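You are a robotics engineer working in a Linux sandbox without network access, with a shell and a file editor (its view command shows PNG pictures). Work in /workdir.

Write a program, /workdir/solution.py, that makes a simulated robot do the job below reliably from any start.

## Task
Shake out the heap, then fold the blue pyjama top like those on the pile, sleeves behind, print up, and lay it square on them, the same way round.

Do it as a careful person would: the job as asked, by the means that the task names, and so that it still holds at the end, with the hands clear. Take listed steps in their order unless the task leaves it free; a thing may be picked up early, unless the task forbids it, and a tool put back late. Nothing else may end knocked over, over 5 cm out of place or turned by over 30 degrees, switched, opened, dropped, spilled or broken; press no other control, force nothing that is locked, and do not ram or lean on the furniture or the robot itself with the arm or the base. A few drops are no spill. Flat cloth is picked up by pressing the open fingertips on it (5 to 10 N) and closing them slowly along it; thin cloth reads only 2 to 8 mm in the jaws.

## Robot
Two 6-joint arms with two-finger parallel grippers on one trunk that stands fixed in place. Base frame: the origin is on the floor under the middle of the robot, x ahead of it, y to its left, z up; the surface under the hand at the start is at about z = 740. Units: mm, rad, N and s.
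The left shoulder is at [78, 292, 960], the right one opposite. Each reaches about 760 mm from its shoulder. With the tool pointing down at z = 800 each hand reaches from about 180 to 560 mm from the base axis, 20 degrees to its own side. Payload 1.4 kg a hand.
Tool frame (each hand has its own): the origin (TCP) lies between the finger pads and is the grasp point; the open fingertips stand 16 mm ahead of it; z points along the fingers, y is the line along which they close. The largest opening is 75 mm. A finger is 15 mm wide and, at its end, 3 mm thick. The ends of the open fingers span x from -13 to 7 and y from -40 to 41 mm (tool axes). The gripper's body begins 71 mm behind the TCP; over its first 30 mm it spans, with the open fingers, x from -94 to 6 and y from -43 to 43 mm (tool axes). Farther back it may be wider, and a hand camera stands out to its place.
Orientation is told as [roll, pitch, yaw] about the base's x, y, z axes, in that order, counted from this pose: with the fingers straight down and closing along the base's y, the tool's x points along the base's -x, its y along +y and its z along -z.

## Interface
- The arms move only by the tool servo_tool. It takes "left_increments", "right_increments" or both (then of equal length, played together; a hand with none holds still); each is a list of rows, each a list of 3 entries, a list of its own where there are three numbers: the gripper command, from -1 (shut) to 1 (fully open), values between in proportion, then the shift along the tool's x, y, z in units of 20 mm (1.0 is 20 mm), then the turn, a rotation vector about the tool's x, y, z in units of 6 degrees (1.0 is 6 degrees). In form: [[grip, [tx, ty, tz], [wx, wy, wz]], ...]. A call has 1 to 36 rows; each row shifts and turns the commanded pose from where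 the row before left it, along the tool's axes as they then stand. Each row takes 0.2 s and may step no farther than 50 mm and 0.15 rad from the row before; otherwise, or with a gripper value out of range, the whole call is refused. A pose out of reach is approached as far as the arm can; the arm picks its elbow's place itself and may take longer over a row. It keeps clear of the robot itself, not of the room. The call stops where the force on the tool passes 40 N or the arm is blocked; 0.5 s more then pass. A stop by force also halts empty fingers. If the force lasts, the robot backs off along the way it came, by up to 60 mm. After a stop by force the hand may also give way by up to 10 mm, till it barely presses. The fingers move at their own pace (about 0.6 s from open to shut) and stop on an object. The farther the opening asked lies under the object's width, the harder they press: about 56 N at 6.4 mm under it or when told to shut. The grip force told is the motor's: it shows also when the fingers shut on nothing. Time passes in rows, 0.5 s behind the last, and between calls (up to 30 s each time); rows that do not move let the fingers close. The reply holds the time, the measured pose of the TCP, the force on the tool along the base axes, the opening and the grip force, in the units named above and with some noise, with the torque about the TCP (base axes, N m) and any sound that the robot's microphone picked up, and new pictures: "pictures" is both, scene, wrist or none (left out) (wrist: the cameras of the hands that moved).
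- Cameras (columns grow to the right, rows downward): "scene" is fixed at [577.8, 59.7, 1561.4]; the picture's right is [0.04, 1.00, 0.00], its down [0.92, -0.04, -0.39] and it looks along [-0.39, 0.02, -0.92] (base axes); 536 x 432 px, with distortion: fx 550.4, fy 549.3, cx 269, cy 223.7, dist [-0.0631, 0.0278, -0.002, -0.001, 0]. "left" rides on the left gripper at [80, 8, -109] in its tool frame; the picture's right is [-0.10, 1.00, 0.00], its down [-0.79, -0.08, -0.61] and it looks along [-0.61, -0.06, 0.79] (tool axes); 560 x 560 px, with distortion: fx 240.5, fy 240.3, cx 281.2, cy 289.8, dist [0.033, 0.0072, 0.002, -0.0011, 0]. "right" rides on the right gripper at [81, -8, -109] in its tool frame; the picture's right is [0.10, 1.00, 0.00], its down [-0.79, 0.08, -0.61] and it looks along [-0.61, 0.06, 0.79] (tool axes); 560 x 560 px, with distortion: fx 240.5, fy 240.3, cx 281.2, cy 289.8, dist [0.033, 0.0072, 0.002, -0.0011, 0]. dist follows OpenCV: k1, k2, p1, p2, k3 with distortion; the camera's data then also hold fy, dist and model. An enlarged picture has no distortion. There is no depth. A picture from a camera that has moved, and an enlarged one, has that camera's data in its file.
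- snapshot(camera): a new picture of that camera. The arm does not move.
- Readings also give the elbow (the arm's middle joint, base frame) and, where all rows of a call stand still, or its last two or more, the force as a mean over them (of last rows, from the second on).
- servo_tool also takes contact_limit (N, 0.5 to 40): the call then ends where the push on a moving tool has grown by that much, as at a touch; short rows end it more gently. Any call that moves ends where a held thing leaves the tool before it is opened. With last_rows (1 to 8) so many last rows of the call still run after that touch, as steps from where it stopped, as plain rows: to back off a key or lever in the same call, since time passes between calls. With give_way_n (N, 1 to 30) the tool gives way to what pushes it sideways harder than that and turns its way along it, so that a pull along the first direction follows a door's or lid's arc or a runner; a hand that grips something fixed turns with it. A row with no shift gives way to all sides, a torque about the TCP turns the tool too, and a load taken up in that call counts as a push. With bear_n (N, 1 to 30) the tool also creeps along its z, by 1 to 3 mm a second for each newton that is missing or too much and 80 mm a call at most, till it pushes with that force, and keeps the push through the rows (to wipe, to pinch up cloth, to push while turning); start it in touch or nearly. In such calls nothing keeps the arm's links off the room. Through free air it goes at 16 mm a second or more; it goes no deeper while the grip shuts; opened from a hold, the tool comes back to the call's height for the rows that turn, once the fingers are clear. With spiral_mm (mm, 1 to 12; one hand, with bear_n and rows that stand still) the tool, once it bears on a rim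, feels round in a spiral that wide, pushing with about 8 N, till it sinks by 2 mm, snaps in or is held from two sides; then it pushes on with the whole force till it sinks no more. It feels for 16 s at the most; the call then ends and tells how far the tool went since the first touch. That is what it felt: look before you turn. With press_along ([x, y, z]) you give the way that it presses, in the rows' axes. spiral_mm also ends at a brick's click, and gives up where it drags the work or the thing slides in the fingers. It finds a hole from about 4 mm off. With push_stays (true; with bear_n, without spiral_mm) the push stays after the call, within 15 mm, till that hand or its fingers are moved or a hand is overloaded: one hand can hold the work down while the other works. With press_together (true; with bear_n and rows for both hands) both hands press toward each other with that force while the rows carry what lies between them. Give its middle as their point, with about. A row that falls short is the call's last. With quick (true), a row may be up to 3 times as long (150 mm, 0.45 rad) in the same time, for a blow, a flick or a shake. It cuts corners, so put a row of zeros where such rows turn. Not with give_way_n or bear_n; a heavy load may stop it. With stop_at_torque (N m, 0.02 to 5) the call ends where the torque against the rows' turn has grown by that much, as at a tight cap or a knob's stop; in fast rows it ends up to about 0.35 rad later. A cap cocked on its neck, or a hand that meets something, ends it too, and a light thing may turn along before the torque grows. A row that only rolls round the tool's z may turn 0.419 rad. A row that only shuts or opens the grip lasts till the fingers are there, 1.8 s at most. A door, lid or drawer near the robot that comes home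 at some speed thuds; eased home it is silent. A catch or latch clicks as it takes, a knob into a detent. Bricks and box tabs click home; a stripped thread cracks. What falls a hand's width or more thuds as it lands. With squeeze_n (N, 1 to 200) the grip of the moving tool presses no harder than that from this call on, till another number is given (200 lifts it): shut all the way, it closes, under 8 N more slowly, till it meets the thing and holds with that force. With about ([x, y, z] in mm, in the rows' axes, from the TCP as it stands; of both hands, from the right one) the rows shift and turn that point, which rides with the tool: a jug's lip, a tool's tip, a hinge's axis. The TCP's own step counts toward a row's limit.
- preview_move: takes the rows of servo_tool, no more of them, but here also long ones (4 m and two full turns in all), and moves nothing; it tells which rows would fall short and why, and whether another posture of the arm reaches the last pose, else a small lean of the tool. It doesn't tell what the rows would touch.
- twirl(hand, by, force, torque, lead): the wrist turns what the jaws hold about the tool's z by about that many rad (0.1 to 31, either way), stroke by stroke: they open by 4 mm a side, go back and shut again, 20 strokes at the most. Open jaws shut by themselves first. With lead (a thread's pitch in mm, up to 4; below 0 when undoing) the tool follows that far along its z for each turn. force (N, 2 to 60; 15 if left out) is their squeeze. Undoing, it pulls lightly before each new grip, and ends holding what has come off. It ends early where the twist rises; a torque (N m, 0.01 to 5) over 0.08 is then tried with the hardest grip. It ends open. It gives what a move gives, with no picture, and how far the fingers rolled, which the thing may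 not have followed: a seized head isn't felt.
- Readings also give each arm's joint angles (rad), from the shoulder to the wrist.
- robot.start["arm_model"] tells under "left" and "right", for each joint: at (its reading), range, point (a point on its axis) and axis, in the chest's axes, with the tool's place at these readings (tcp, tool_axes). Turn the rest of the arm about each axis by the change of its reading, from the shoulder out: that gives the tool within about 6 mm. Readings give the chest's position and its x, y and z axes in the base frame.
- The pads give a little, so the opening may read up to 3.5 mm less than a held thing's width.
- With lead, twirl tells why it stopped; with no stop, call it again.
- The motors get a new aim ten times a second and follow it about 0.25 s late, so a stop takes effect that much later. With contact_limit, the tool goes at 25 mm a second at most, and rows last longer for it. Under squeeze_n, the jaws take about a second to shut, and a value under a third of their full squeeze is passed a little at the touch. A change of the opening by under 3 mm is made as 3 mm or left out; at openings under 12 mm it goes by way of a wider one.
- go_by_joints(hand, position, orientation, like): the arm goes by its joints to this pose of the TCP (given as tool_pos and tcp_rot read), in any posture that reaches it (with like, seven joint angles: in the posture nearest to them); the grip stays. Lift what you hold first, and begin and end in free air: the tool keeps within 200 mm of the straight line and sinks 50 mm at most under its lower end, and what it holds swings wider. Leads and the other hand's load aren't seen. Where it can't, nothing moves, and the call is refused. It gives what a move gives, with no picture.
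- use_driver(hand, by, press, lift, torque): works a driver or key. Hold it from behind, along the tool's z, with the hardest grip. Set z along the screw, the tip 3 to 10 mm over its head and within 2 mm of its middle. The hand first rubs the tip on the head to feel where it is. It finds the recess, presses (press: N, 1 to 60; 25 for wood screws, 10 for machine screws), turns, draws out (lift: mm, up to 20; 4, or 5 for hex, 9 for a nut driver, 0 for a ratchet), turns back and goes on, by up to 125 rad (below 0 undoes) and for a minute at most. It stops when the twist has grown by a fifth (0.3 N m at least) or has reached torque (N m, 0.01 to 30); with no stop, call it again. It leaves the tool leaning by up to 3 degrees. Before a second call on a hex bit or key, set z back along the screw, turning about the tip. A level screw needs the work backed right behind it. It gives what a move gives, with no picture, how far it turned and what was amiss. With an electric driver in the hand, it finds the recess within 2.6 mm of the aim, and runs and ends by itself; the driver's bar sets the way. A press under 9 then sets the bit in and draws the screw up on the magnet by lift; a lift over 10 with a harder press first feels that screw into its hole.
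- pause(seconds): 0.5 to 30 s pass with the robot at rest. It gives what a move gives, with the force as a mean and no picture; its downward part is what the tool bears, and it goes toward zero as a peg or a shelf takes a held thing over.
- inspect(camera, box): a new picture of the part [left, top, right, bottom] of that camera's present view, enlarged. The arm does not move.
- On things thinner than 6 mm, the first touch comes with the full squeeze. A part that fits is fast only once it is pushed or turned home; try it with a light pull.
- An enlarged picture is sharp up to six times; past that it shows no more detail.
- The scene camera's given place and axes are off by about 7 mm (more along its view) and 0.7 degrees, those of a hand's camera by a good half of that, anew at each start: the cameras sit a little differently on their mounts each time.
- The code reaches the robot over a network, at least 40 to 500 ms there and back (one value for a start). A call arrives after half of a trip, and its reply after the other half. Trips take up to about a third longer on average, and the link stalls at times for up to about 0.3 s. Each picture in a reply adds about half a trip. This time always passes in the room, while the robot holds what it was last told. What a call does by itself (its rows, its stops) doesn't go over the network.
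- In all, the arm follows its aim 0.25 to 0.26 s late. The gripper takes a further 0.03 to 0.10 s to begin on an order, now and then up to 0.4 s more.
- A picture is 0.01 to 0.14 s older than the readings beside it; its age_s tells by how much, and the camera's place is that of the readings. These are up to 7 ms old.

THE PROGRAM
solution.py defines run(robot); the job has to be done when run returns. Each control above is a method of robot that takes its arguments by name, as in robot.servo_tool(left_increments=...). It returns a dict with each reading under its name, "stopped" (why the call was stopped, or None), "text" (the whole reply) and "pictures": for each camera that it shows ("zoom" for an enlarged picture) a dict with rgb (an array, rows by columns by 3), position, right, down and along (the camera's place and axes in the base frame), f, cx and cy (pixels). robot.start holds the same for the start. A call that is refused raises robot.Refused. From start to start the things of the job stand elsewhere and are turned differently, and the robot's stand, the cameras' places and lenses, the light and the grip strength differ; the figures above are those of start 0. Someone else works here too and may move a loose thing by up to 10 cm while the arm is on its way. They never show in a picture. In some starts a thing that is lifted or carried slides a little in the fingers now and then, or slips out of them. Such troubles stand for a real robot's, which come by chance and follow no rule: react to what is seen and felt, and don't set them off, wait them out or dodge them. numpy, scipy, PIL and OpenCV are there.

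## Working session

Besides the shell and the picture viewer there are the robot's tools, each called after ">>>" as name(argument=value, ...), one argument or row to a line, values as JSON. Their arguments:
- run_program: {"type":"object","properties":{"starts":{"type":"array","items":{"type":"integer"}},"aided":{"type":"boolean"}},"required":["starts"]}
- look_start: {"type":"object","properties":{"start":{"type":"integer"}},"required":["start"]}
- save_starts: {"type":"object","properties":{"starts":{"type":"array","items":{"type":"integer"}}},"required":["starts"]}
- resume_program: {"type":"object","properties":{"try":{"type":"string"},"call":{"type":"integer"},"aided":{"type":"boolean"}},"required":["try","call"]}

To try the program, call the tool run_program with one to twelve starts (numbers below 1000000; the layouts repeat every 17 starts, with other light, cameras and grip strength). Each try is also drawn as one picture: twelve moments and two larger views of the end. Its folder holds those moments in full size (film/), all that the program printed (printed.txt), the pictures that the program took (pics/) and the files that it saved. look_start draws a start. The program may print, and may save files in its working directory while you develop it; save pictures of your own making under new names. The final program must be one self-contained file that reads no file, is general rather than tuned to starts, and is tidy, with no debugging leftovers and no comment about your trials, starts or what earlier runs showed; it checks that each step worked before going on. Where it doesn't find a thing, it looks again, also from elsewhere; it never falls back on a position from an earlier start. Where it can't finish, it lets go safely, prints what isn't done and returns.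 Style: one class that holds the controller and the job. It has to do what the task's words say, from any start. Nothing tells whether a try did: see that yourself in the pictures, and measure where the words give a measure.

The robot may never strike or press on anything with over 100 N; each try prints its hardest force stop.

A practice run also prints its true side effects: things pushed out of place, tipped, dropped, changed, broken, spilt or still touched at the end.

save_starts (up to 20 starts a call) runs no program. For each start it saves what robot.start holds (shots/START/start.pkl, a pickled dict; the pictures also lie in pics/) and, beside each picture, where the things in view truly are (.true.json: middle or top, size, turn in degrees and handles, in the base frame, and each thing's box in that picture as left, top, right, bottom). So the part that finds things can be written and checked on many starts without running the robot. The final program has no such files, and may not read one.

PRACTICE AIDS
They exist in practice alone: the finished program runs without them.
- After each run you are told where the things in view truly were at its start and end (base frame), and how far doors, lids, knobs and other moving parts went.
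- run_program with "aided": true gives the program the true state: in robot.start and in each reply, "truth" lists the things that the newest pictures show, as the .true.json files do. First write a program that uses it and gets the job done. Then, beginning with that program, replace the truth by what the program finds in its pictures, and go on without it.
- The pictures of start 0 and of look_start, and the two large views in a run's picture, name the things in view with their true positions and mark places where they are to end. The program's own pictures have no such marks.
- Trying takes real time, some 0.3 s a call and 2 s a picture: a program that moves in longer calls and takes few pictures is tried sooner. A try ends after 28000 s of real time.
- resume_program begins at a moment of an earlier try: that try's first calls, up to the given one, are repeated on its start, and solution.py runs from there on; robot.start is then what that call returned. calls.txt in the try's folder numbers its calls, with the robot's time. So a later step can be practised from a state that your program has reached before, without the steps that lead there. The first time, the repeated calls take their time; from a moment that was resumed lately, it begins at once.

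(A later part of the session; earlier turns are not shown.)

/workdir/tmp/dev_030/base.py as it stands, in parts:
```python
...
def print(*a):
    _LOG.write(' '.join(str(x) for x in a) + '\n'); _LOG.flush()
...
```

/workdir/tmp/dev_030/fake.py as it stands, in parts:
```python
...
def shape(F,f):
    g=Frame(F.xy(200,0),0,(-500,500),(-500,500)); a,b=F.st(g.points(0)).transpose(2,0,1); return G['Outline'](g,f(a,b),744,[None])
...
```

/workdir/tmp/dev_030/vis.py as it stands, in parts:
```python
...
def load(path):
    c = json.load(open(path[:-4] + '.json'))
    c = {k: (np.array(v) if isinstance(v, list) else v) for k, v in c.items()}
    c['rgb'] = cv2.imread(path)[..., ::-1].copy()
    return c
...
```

```bash
cd /workdir; cut -c1-170 runs/038_start22/log.txt runs/039_start24/log.txt; ls runs/038_start22/pics | grep png | tr '\n' ' '; cat dev/show.py
```

```text
22 {}
VARIANT {'FILM': 1}
TRUE neck [ 2. -0.] own [[17, -144], [21, 144], [120, 158], [93, -159]] top 776.0
HALF L 207 skew 0.7 packet [  -6. -209.] [208. 183.] body -5.0
t 184.6 real 5  | l [401 165 830] e[1 1 8] F[0 1 3] g44.5 | r [484  27 830] e[-1  0  6] F[0 1 2] g44.1
shift left [-9.  9.] [-5.7  4.4] 0.98
shift right [ 6. -3.] [ 3.4 -0.7] 0.98
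t 187.0 real 7  | l [393 174 782] e[ 1 -1  8] F[ 1 -1  2] g44.5 | r [490  19 782] e[0 1 9] F[-2  0  1] g44.1
t 188.7 real 12  | l [392 174 748] e[ 1 -1 14] F[-3  1  8] g44.5 | r [490  18 748] e[ 2  4 14] F[-3 -1  4] g44.1
t 194.9 real 41  | l [392 174 747] e[ 6 -3 15] F[-2  0  9] g6.2 | r [490  18 732] e[ 7 10 28] F[-2 -2  7] g4.3
t 198.5 real 59  | l [ 424  197 1097] e[ 0 -2 -1] F[-7  4 -7] g6.2 | r [ 514   37 1093] e[ -3   3 -17] F[-2 -2 -4] g4.3
t 203.7 real 82  | l [ 370 -227 1139] e[1 2 1] F[-1  1 -1] g6.2 | r [ 462 -388 1143] e[-2  8 -5] F[-2  2 -4] g4.3
line width {'right': 46.0, 'left': 189.35869042397965} 170 164
t 208.4 real 102  | l [ 522 -130  998] e[-3 -4  5] F[-6  6 -4] g4.7 | r [ 618 -289  998] e[-7  2  0] F[-7  0 -2] g4.3
t 210.9 real 116  | l [ 456 -162  929] e[ 0 -3  6] F[-8 14 -4] g4.7 | r [ 551 -321  928] e[-2  5 -7] F[9 1 0] g4.3
t 214.1 real 135  | l [ 352 -210  809] e[ 2 -3 10] F[-3 14  1] g4.7 | r [ 448 -368  811] e[ 1  4 -1] F[3 0 0] g4.3
t 215.8 real 144  | l [ 352 -210  809] e[ 3 -3 10] F[0 0 1] g24.6 | r [ 448 -368  811] e[ 1  4 -1] F[2 1 0] g25.0
t 217.1 real 151  | l [ 331 -205  830] e[  0   3 -13] F[ 1 -4 -2] g24.6 | r [ 435 -379  835] e[ 1  0 -3] F[ 3  0 -2] g25.0
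t 219.1 real 158  | l [ 323 -177  907] e[-1 -2 -4] F[-3  4 -2] g24.6 | r [ 454 -400  909] e[-2  0  0] F[-3 -1  0] g25.0
t 223.3 real 160  | l [ 290  300 1090] e[5 0 0] F[ 1 -2  1] g24.6
t 226.8 real 163  | r [ 419 -250 1029] e[-1  0  0] F[-3 -1 -2] g25.0
RESULT [-92. -98.] [128.  96.] area 36488
SCORE corners [[120, -94], [132, 91], [-73, 90], [-98, -73]] neck [108.   4.] top 825.0 own [[129, 44], [111, -40], [31, 31], [7, -7]]
24 {}
VARIANT {'FILM': 1}
TRUE neck [ 8. -1.] own [[60, -156], [32, 140], [117, 147], [114, -200]] top 771.0
HALF L 217 skew -1.5 packet [  -2. -226.] [218. 181.] body -2.0
t 187.0 real 4  | l [391 165 830] e[1 2 5] F[-1  0  1] g43.8 | r [488  28 830] e[-3 -2  3] F[-6 -3 -1] g44.1
shift left [-2.  0.] [-2.  -0.6] 0.96
shift right [0. 1.] [1.5 1.4] 1.0
t 188.9 real 6  | l [387 167 782] e[2 1 6] F[ 0 -1  1] g43.8 | r [492  22 782] e[1 2 9] F[-1  1  1] g44.1
t 190.3 real 11  | l [386 166 748] e[ 4  2 11] F[-2  1  6] g43.8 | r [492  20 748] e[ 2  3 15] F[-1  1  3] g44.1
t 193.0 real 25  | l [386 166 744] e[ 6  0 15] F[-3  1  8] g3.8 | r [492  20 733] e[ 7  9 28] F[2 0 7] g4.5
t 195.9 real 44  | l [ 413  197 1097] e[ 2 -1 -6] F[-3  1 -6] g3.5 | r [ 516   43 1093] e[ -2   4 -16] F[6 5 4] g4.2
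t 200.3 real 66  | l [ 347 -199 1140] e[1 3 0] F[ 0  6 -4] g3.5 | r [ 472 -339 1140] e[-6  7 -2] F[-2  3 -1] g4.2
line width {'right': 46.0, 'left': 198.03304807210208} 172 163
t 203.9 real 83  | l [ 467  -66 1000] e[-2 -5  5] F[-7  8 -4] g3.5 | r [ 596 -200  999] e[-6  0  1] F[-8  0 -3] g4.2
t 206.1 real 95  | l [ 411 -114  929] e[2 0 6] F[1 0 0] g3.5 | r [ 541 -248  929] e[-2  5 -6] F[6 0 2] g4.2
t 208.6 real 110  | l [ 325 -186  811] e[3 2 6] F[-2 14  1] g3.5 | r [ 453 -320  811] e[ 0  4 -2] F[ 4  0 -1] g4.2
t 215.2 real 139  | l [ 325 -186  811] e[5 1 8] F[0 2 0] g24.5 | r [ 453 -320  811] e[-1  1 -2] F[1 0 0] g25.2
t 216.2 real 144  | l [ 305 -185  834] e[  1   2 -13] F[  3 -10  -1] g24.5 | r [ 441 -335  834] e[-1  1 -6] F[ 2  1 -2] g25.2
t 217.9 real 147  | l [ 291 -161  910] e[ -1   1 -14] F[ 0 -1 -3] g24.5 | r [ 466 -349  909] e[1 0 1] F[-4 -1 -2] g25.2
t 221.9 real 150  | l [ 290  300 1090] e[2 1 0] F[ 2 -1  2] g24.5
t 225.0 real 153  | r [ 392 -205 1029] e[ 2  1 -5] F[-2 -1 -2] g25.2
RESULT [-94. -96.] [120. 110.] area 38708
SCORE corners [[103, -92], [119, 88], [-99, 90], [-97, -72]] neck [109.  -1.] top 830.0 own [[102, 12], [102, -69], [14, 26], [-4, -11]]
075_left.png 075_right.png 076_left.png 076_right.png 082_left.png 082_right.png 082_scene.png 083_left.png 083_right.png 083_scene.png 084_left.png 084_right.png 084_scene.png 085_left.png 085_right.png 085_scene.png 086_left.png 086_right.png 086_scene.png 091_right.png import sys; sys.path.insert(0,'dev')
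from vis import *
# usage: show.py cols height pattern[:slice] ...
cols,h=int(sys.argv[1]),int(sys.argv[2]); sel=[]
for a in sys.argv[3:]:
    pat,_,sl=a.partition('@'); fs=sorted(glob.glob('runs/'+pat))
    if sl: fs=eval('np.atleast_1d(np.array(fs)[%s])'%sl)
    sel+=list(fs)
save('tmp/a.png',grid([label(cv2.imread(f)[...,::-1],f[9:].replace('/pics','').replace('.png','').replace('start','')) for f in sel],cols,h=h))
```

```bash
cd /workdir && python3 dev/show.py 6 320 '038_start22/pics/08[2-6]_left.png' '038_start22/pics/091_right.png' '038_start22/pics/08[2-6]_right.png' '038_start22/pics/076_left.png' '038_start22/pics/08[2-6]_scene.png' '038_start22/pics/076_right.png' '039_start24/pics/*_scene.png' '039_start24/pics/*_right.png@[-1]' '039_start24/pics/*_left.png@2:'
```

```text
(no output)
```

View /workdir/tmp/a.png

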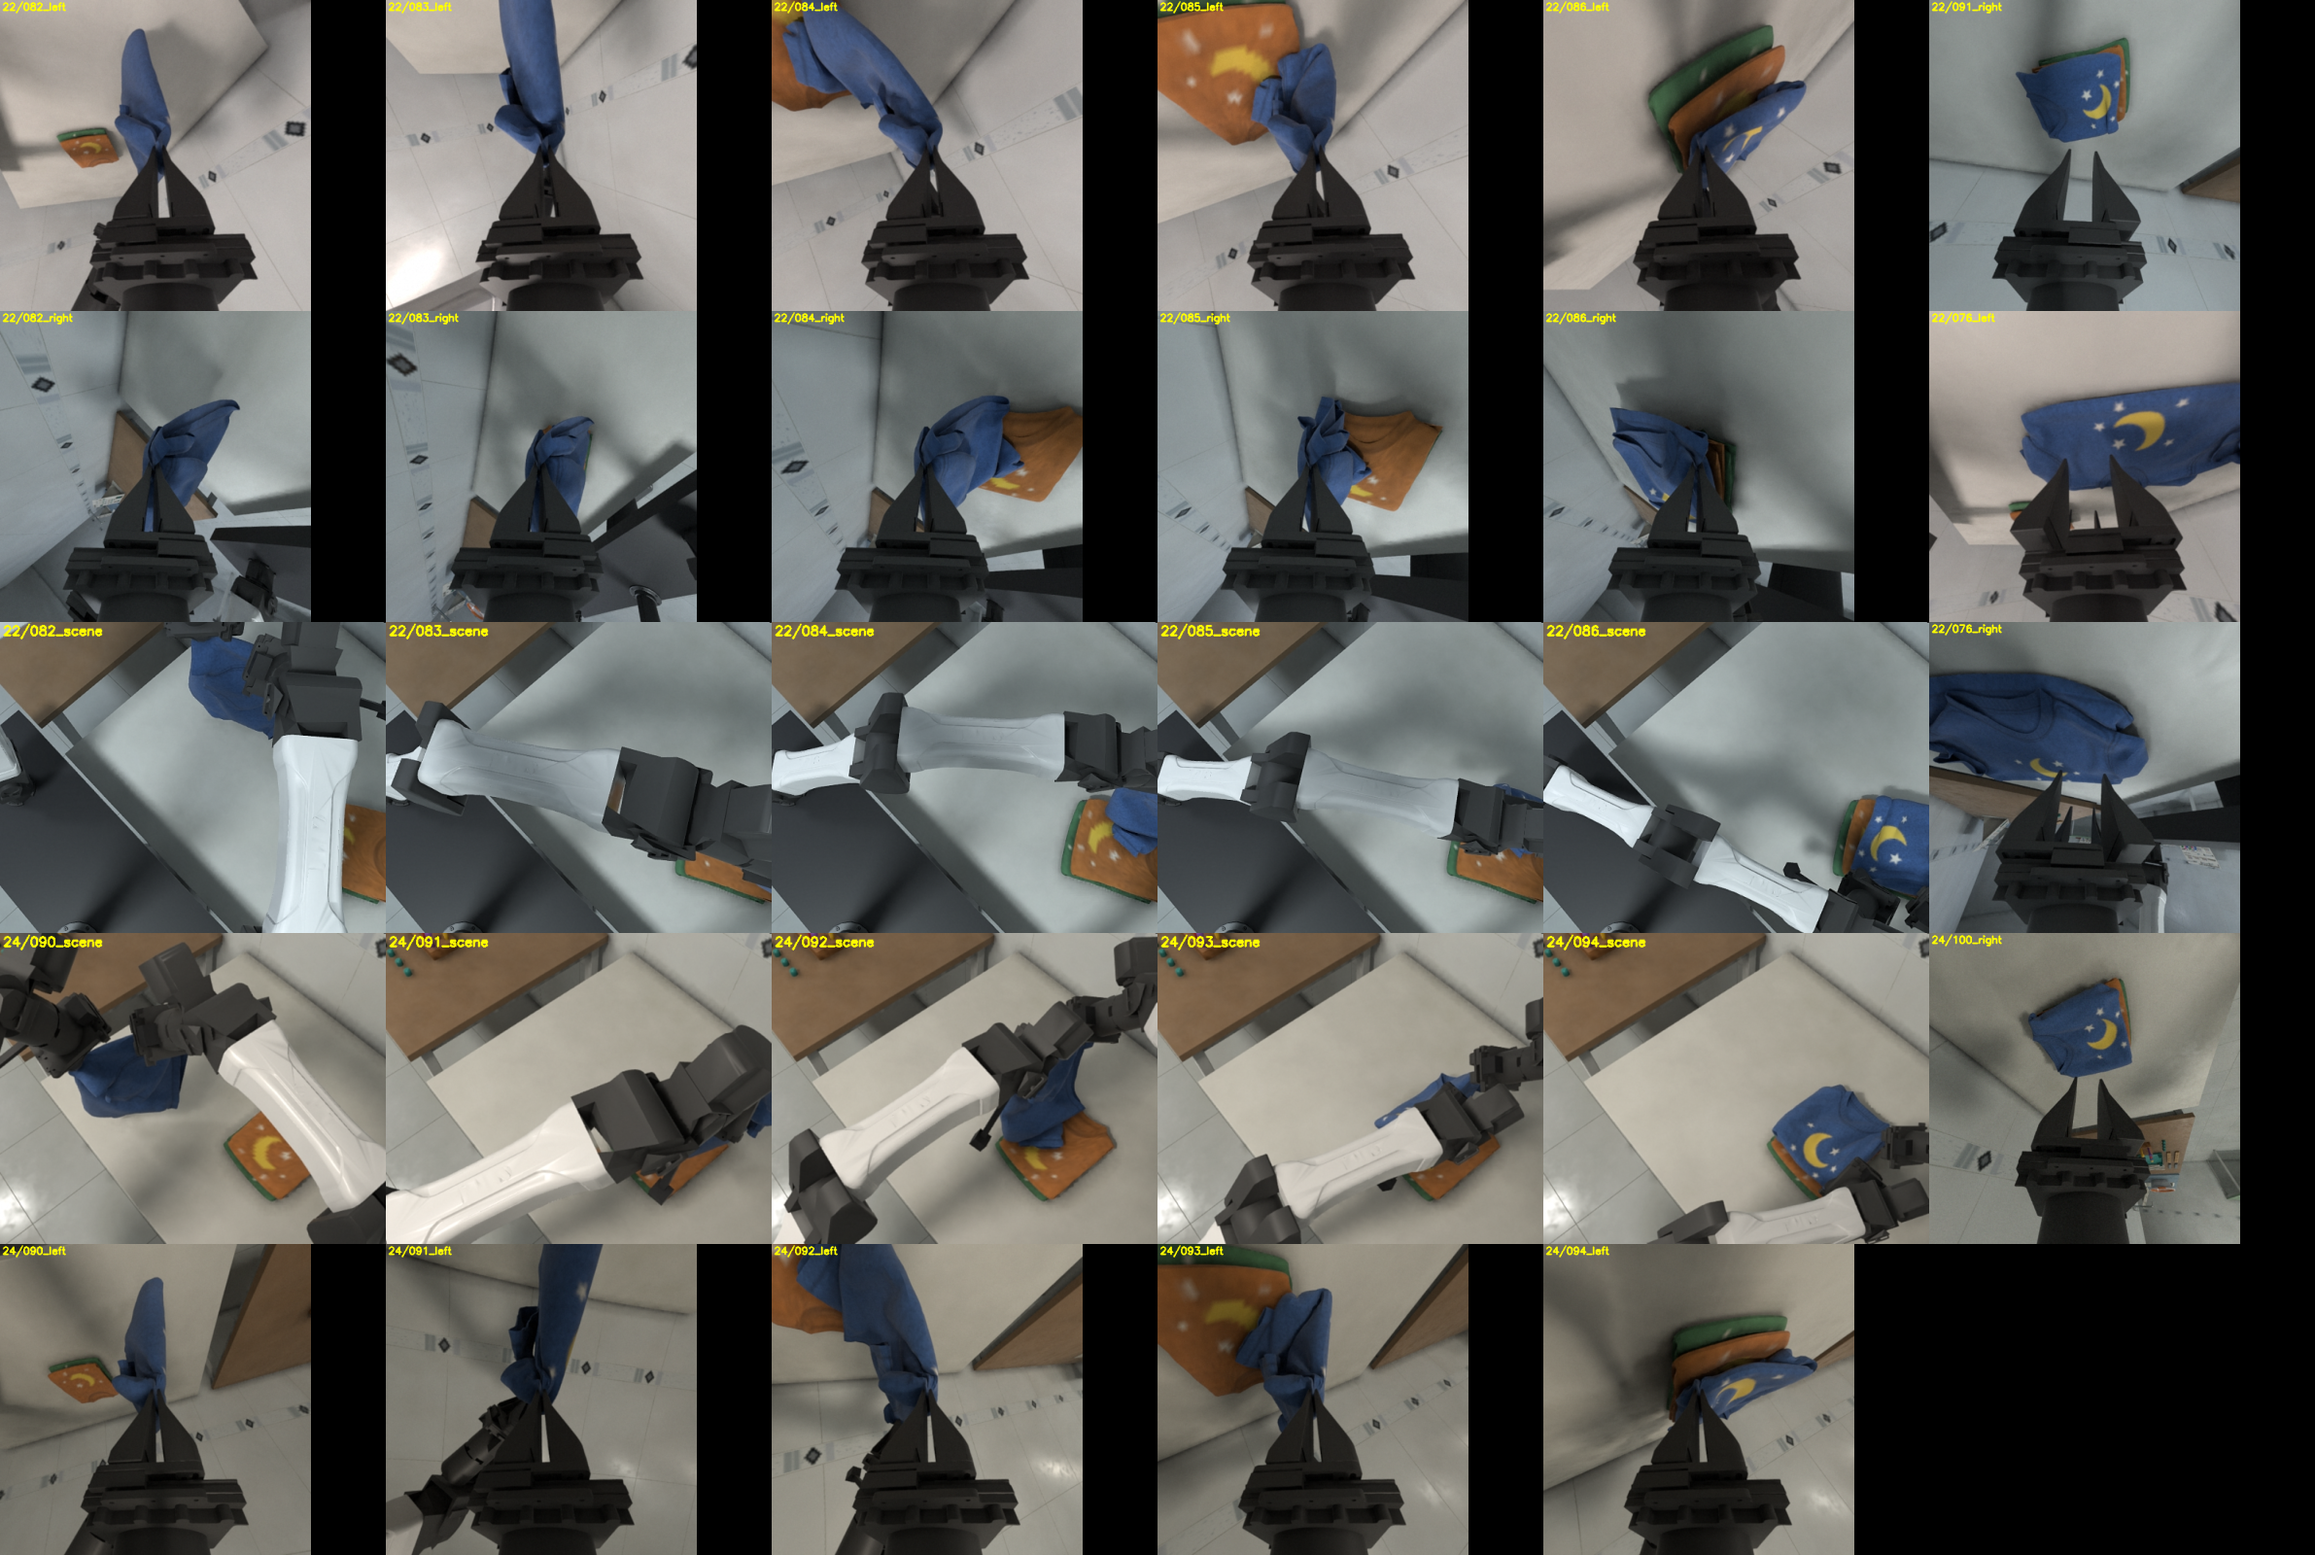

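```bash
cd /workdir && python3 dev/st.py 030 '*' 'end' 1.9 12 && cp tmp/a.png tmp/b30.png; python3 dev/st.py 029 '*' 'end' 1.9 12 && cp tmp/a.png tmp/b29.png; python3 dev/st.py 032 '*' 'end' 1.9 12 && cp tmp/a.png tmp/b32.png; python3 dev/st.py 038 '*' 'end' 1.9 1 && cp tmp/a.png tmp/b38.png; python3 dev/st.py 039 '*' 'end' 1.9 1 && cp tmp/a.png tmp/b39.png; python3 - <<'E'
import cv2,numpy as np
T=[]
for n in (29,30,32,38,39):
    im=cv2.imread(f'tmp/b{n}.png'); h=im.shape[0]; T+=[im[:,i*h:(i+1)*h] for i in range(round(im.shape[1]/h))]; print(n,im.shape)
T=[t for t in T if t.mean()>20]; T+= [T[0]*0]*(-len(T)%7)
cv2.imwrite('tmp/a.png',np.vstack([np.hstack(T[i:i+7]) for i in range(0,len(T),7)]))
E
cat dev/exp15.py; cat tmp/sh.py
```

```text
29 (274, 3288, 3)
30 (274, 3288, 3)
32 (274, 3288, 3)
38 (274, 274, 3)
39 (274, 274, 3)
PUSH = False
class Exp(Dev):
    def return_pile(s, covered):
        if PUSH or not covered: super().return_pile(covered)
T20 = dict(HALF_LAY=[(290, 250, 35), (260, 205, 35), (150, 140, 30), (50, 55, 25), (10, 12, 20)])
DRAG = dict(HALF_LAY=[(290, 250, 35), (275, 190, 35), (180, 160, 35), (100, 105, 35), (45, 50, 40), (10, 12, 45)])
M34 = dict(MID_OPENING=34)
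VAR = {0: {}, 2: {}, 3: dict(M34), 4: dict(DRAG), 5: dict(T20), 6: dict(DRAG, **M34), 8: dict(T20, **M34), 9: {}, 10: dict(DRAG), 12: dict(M34), 13: dict(DRAG, **M34), 16: {}}
exec(open('/workdir/dev/off.py').read())
import re
def parse(l):
    out={}
    for m in re.finditer(r'\| (l|r) \[([^\]]*)\] e\[([^\]]*)\] F\[([^\]]*)\] g([\d.]+)',l): out[m[1]]=(np.array(m[2].split(),float),np.array(m[3].split(),float),float(m[5]))
    return out
for dname in sorted(sum([glob.glob(f'runs/{r}_start*') for r in sys.argv[1:]],[])):
    fs=glob.glob(dname+'/*_end.pkl')
    if not fs: continue
    s,d=revive(fs[0]); v=d['views'][0]; G0=s.pile.moved(108,0,180); P=s.print_frame(v,G0,812,60,20)
    g=s.pile.grid((-220,220),(-220,220)); c=g.cells(s.patches([v],g,(PILE_Z+6,PILE_Z+20),'top')[0]); ts=np.arange(-65,66,10)
    sl=np.polyfit(ts,[c[abs(c[:,1]-t)<4,0].min() for t in ts],1); ss=np.arange(-80,61,10)
    far=np.polyfit(ss,[c[abs(c[:,0]-a)<4,1].max() for a in ss],1); near=np.polyfit(ss,[c[abs(c[:,0]-a)<4,1].min() for a in ss],1)
    L=open(dname+'/log.txt').read().split('\n'); i=max(k for k,l in enumerate(L) if l.startswith('line width')); hi=parse(L[i-1]); end=parse(L[i+1])
    j=max(k for k,l in enumerate(L[:i]) if l.startswith('shift right')); rows=[parse(l) for l in L[j:i-2] if l.startswith('t ')]
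    pin={h:[r[h] for r in rows if h in r][-1] for h in 'lr'}
    s2,d2=revive(sorted(glob.glob(dname+'/*_hem.pkl'))[-1]); fr={v['camera'][0]:s2.print_frame(v,Frame(*d2['frame']),754) for v in d2['views']}; H=Frame(*d2['frame'])
    tt={h:H.st(pin[h][0][:2]+pin[h][1][:2]-(fr[h].xy(*MOON)-H.xy(*MOON))).round() for h in 'lr'}
    A=Frame((0,0),s.pile.heading)
    print(dname[5:].ljust(12),'pile %4.0f'%s.pile.heading,'print %5.1f'%(wrap(P.heading-G0.heading) if P else 99),'moon',s.pile.st(P.xy(*MOON)).round() if P else '','fold %5.1f %4.0f'%(np.degrees(-np.arctan(sl[0])),sl[1]),'far %5.1f %3.0f near %5.1f %3.0f'%(np.degrees(far[0]),far[1],np.degrees(near[0]),near[1]),'| dz',hi['r'][1][2]-hi['l'][1][2],'hi',A.st(hi['l'][1]).round(),A.st(hi['r'][1]).round(),'pin',tt['l'],tt['r'],'top',d['truth']['blue']['top_z'])
```

View /workdir/tmp/a.png

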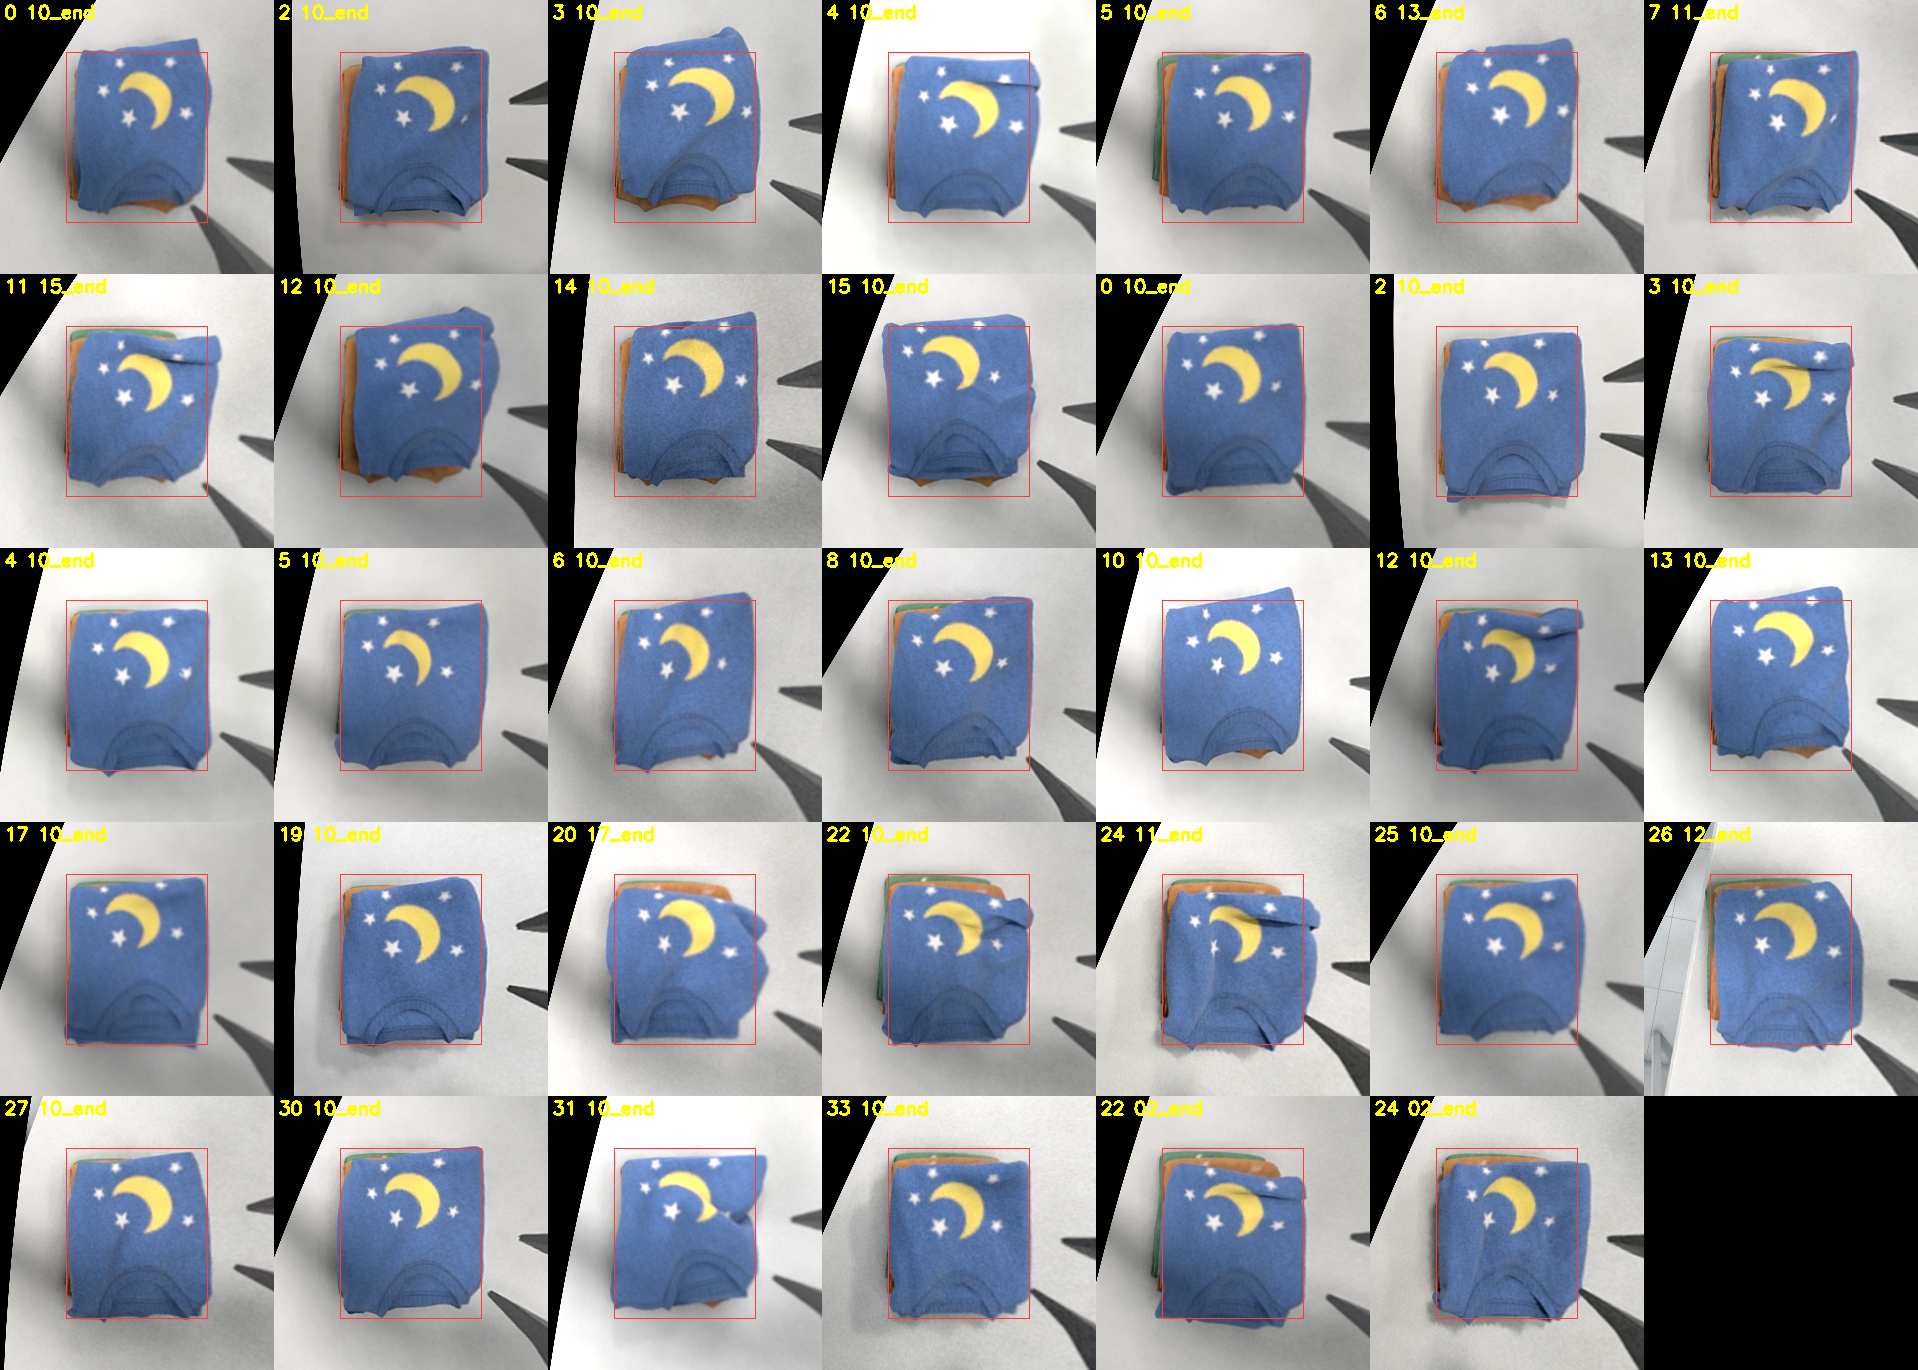

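```bash
cd /workdir && for s in 17 18 19 20 22 24 25 26 27 30 31 33; do python3 -c "
import json,glob
j=json.load(open(sorted(glob.glob('runs/032_start$s/pics/*scene.json'))[0])); print($s, j.get('position'), j.get('along'))"; done; grep -h 'stopped in' runs/032_start{18,20}/log.txt | cut -c1-60,150-330; cat runs/032_start18/printed.txt | head; python3 dev/show.py 4 480 '032_start18/pics/00[0-3]_*.png'
```

```text
17 [342.4, -157.7, 1568.6] [-0.0355, 0.406, -0.9132]
18 [462.3, -312.7, 1597.3] [-0.2029, 0.2078, -0.9569]
19 [101.0, -77.2, 1581.4] [0.393, 0.0847, -0.9156]
20 [153.8, 2.8, 1584.7] [0.217, 0.1267, -0.9679]
22 [183.4, -61.1, 1594.0] [0.1741, 0.1789, -0.9683]
24 [98.5, -13.0, 1590.9] [0.4855, 0.0383, -0.8734]
25 [110.7, 193.4, 1567.7] [0.3867, -0.2518, -0.8872]
26 [104.6, 125.8, 1607.4] [0.2868, 0.1385, -0.9479]
27 [143.4, -98.9, 1552.8] [0.356, 0.2646, -0.8962]
30 [202.2, 86.3, 1582.2] [0.307, -0.1147, -0.9448]
31 [133.1, 22.0, 1592.1] [0.2574, 0.0034, -0.9663]
33 [98.2, -55.6, 1589.1] [0.3956, -0.0573, -0.9166]
t 92.9 real 379 ['stopped in row 2 (right hand): the force o pose is now the measured one'] | l [ 405 -108 1230] e[  0 -12 -83] F[ 1 -1  0] g2.0 | r [ 443 -388 1233] e[  3   5 -73] F[0 1 0] g2.0
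t 155.0 real 625 ['stopped in row 3 (right hand): the force d pose is now the measured one'] | l [ 383 -183  735] e[ 10 -13  32] F[-5  9  2] g2.8 | r [ 333 -282  742] e[-1  0 10] F[-1  0  0] g24.5
t 161.8 real 664 ['stopped in row 3 (right hand): the force d pose is now the measured one'] | r [ 332 -283  742] e[0 0 9] F[0 0 0] g26.4
t 168.7 real 699 ['stopped in row 3 (right hand): the force d pose is now the measured one'] | r [ 333 -282  741] e[ 0  0 11] F[ 0 -1  0] g1.9
```

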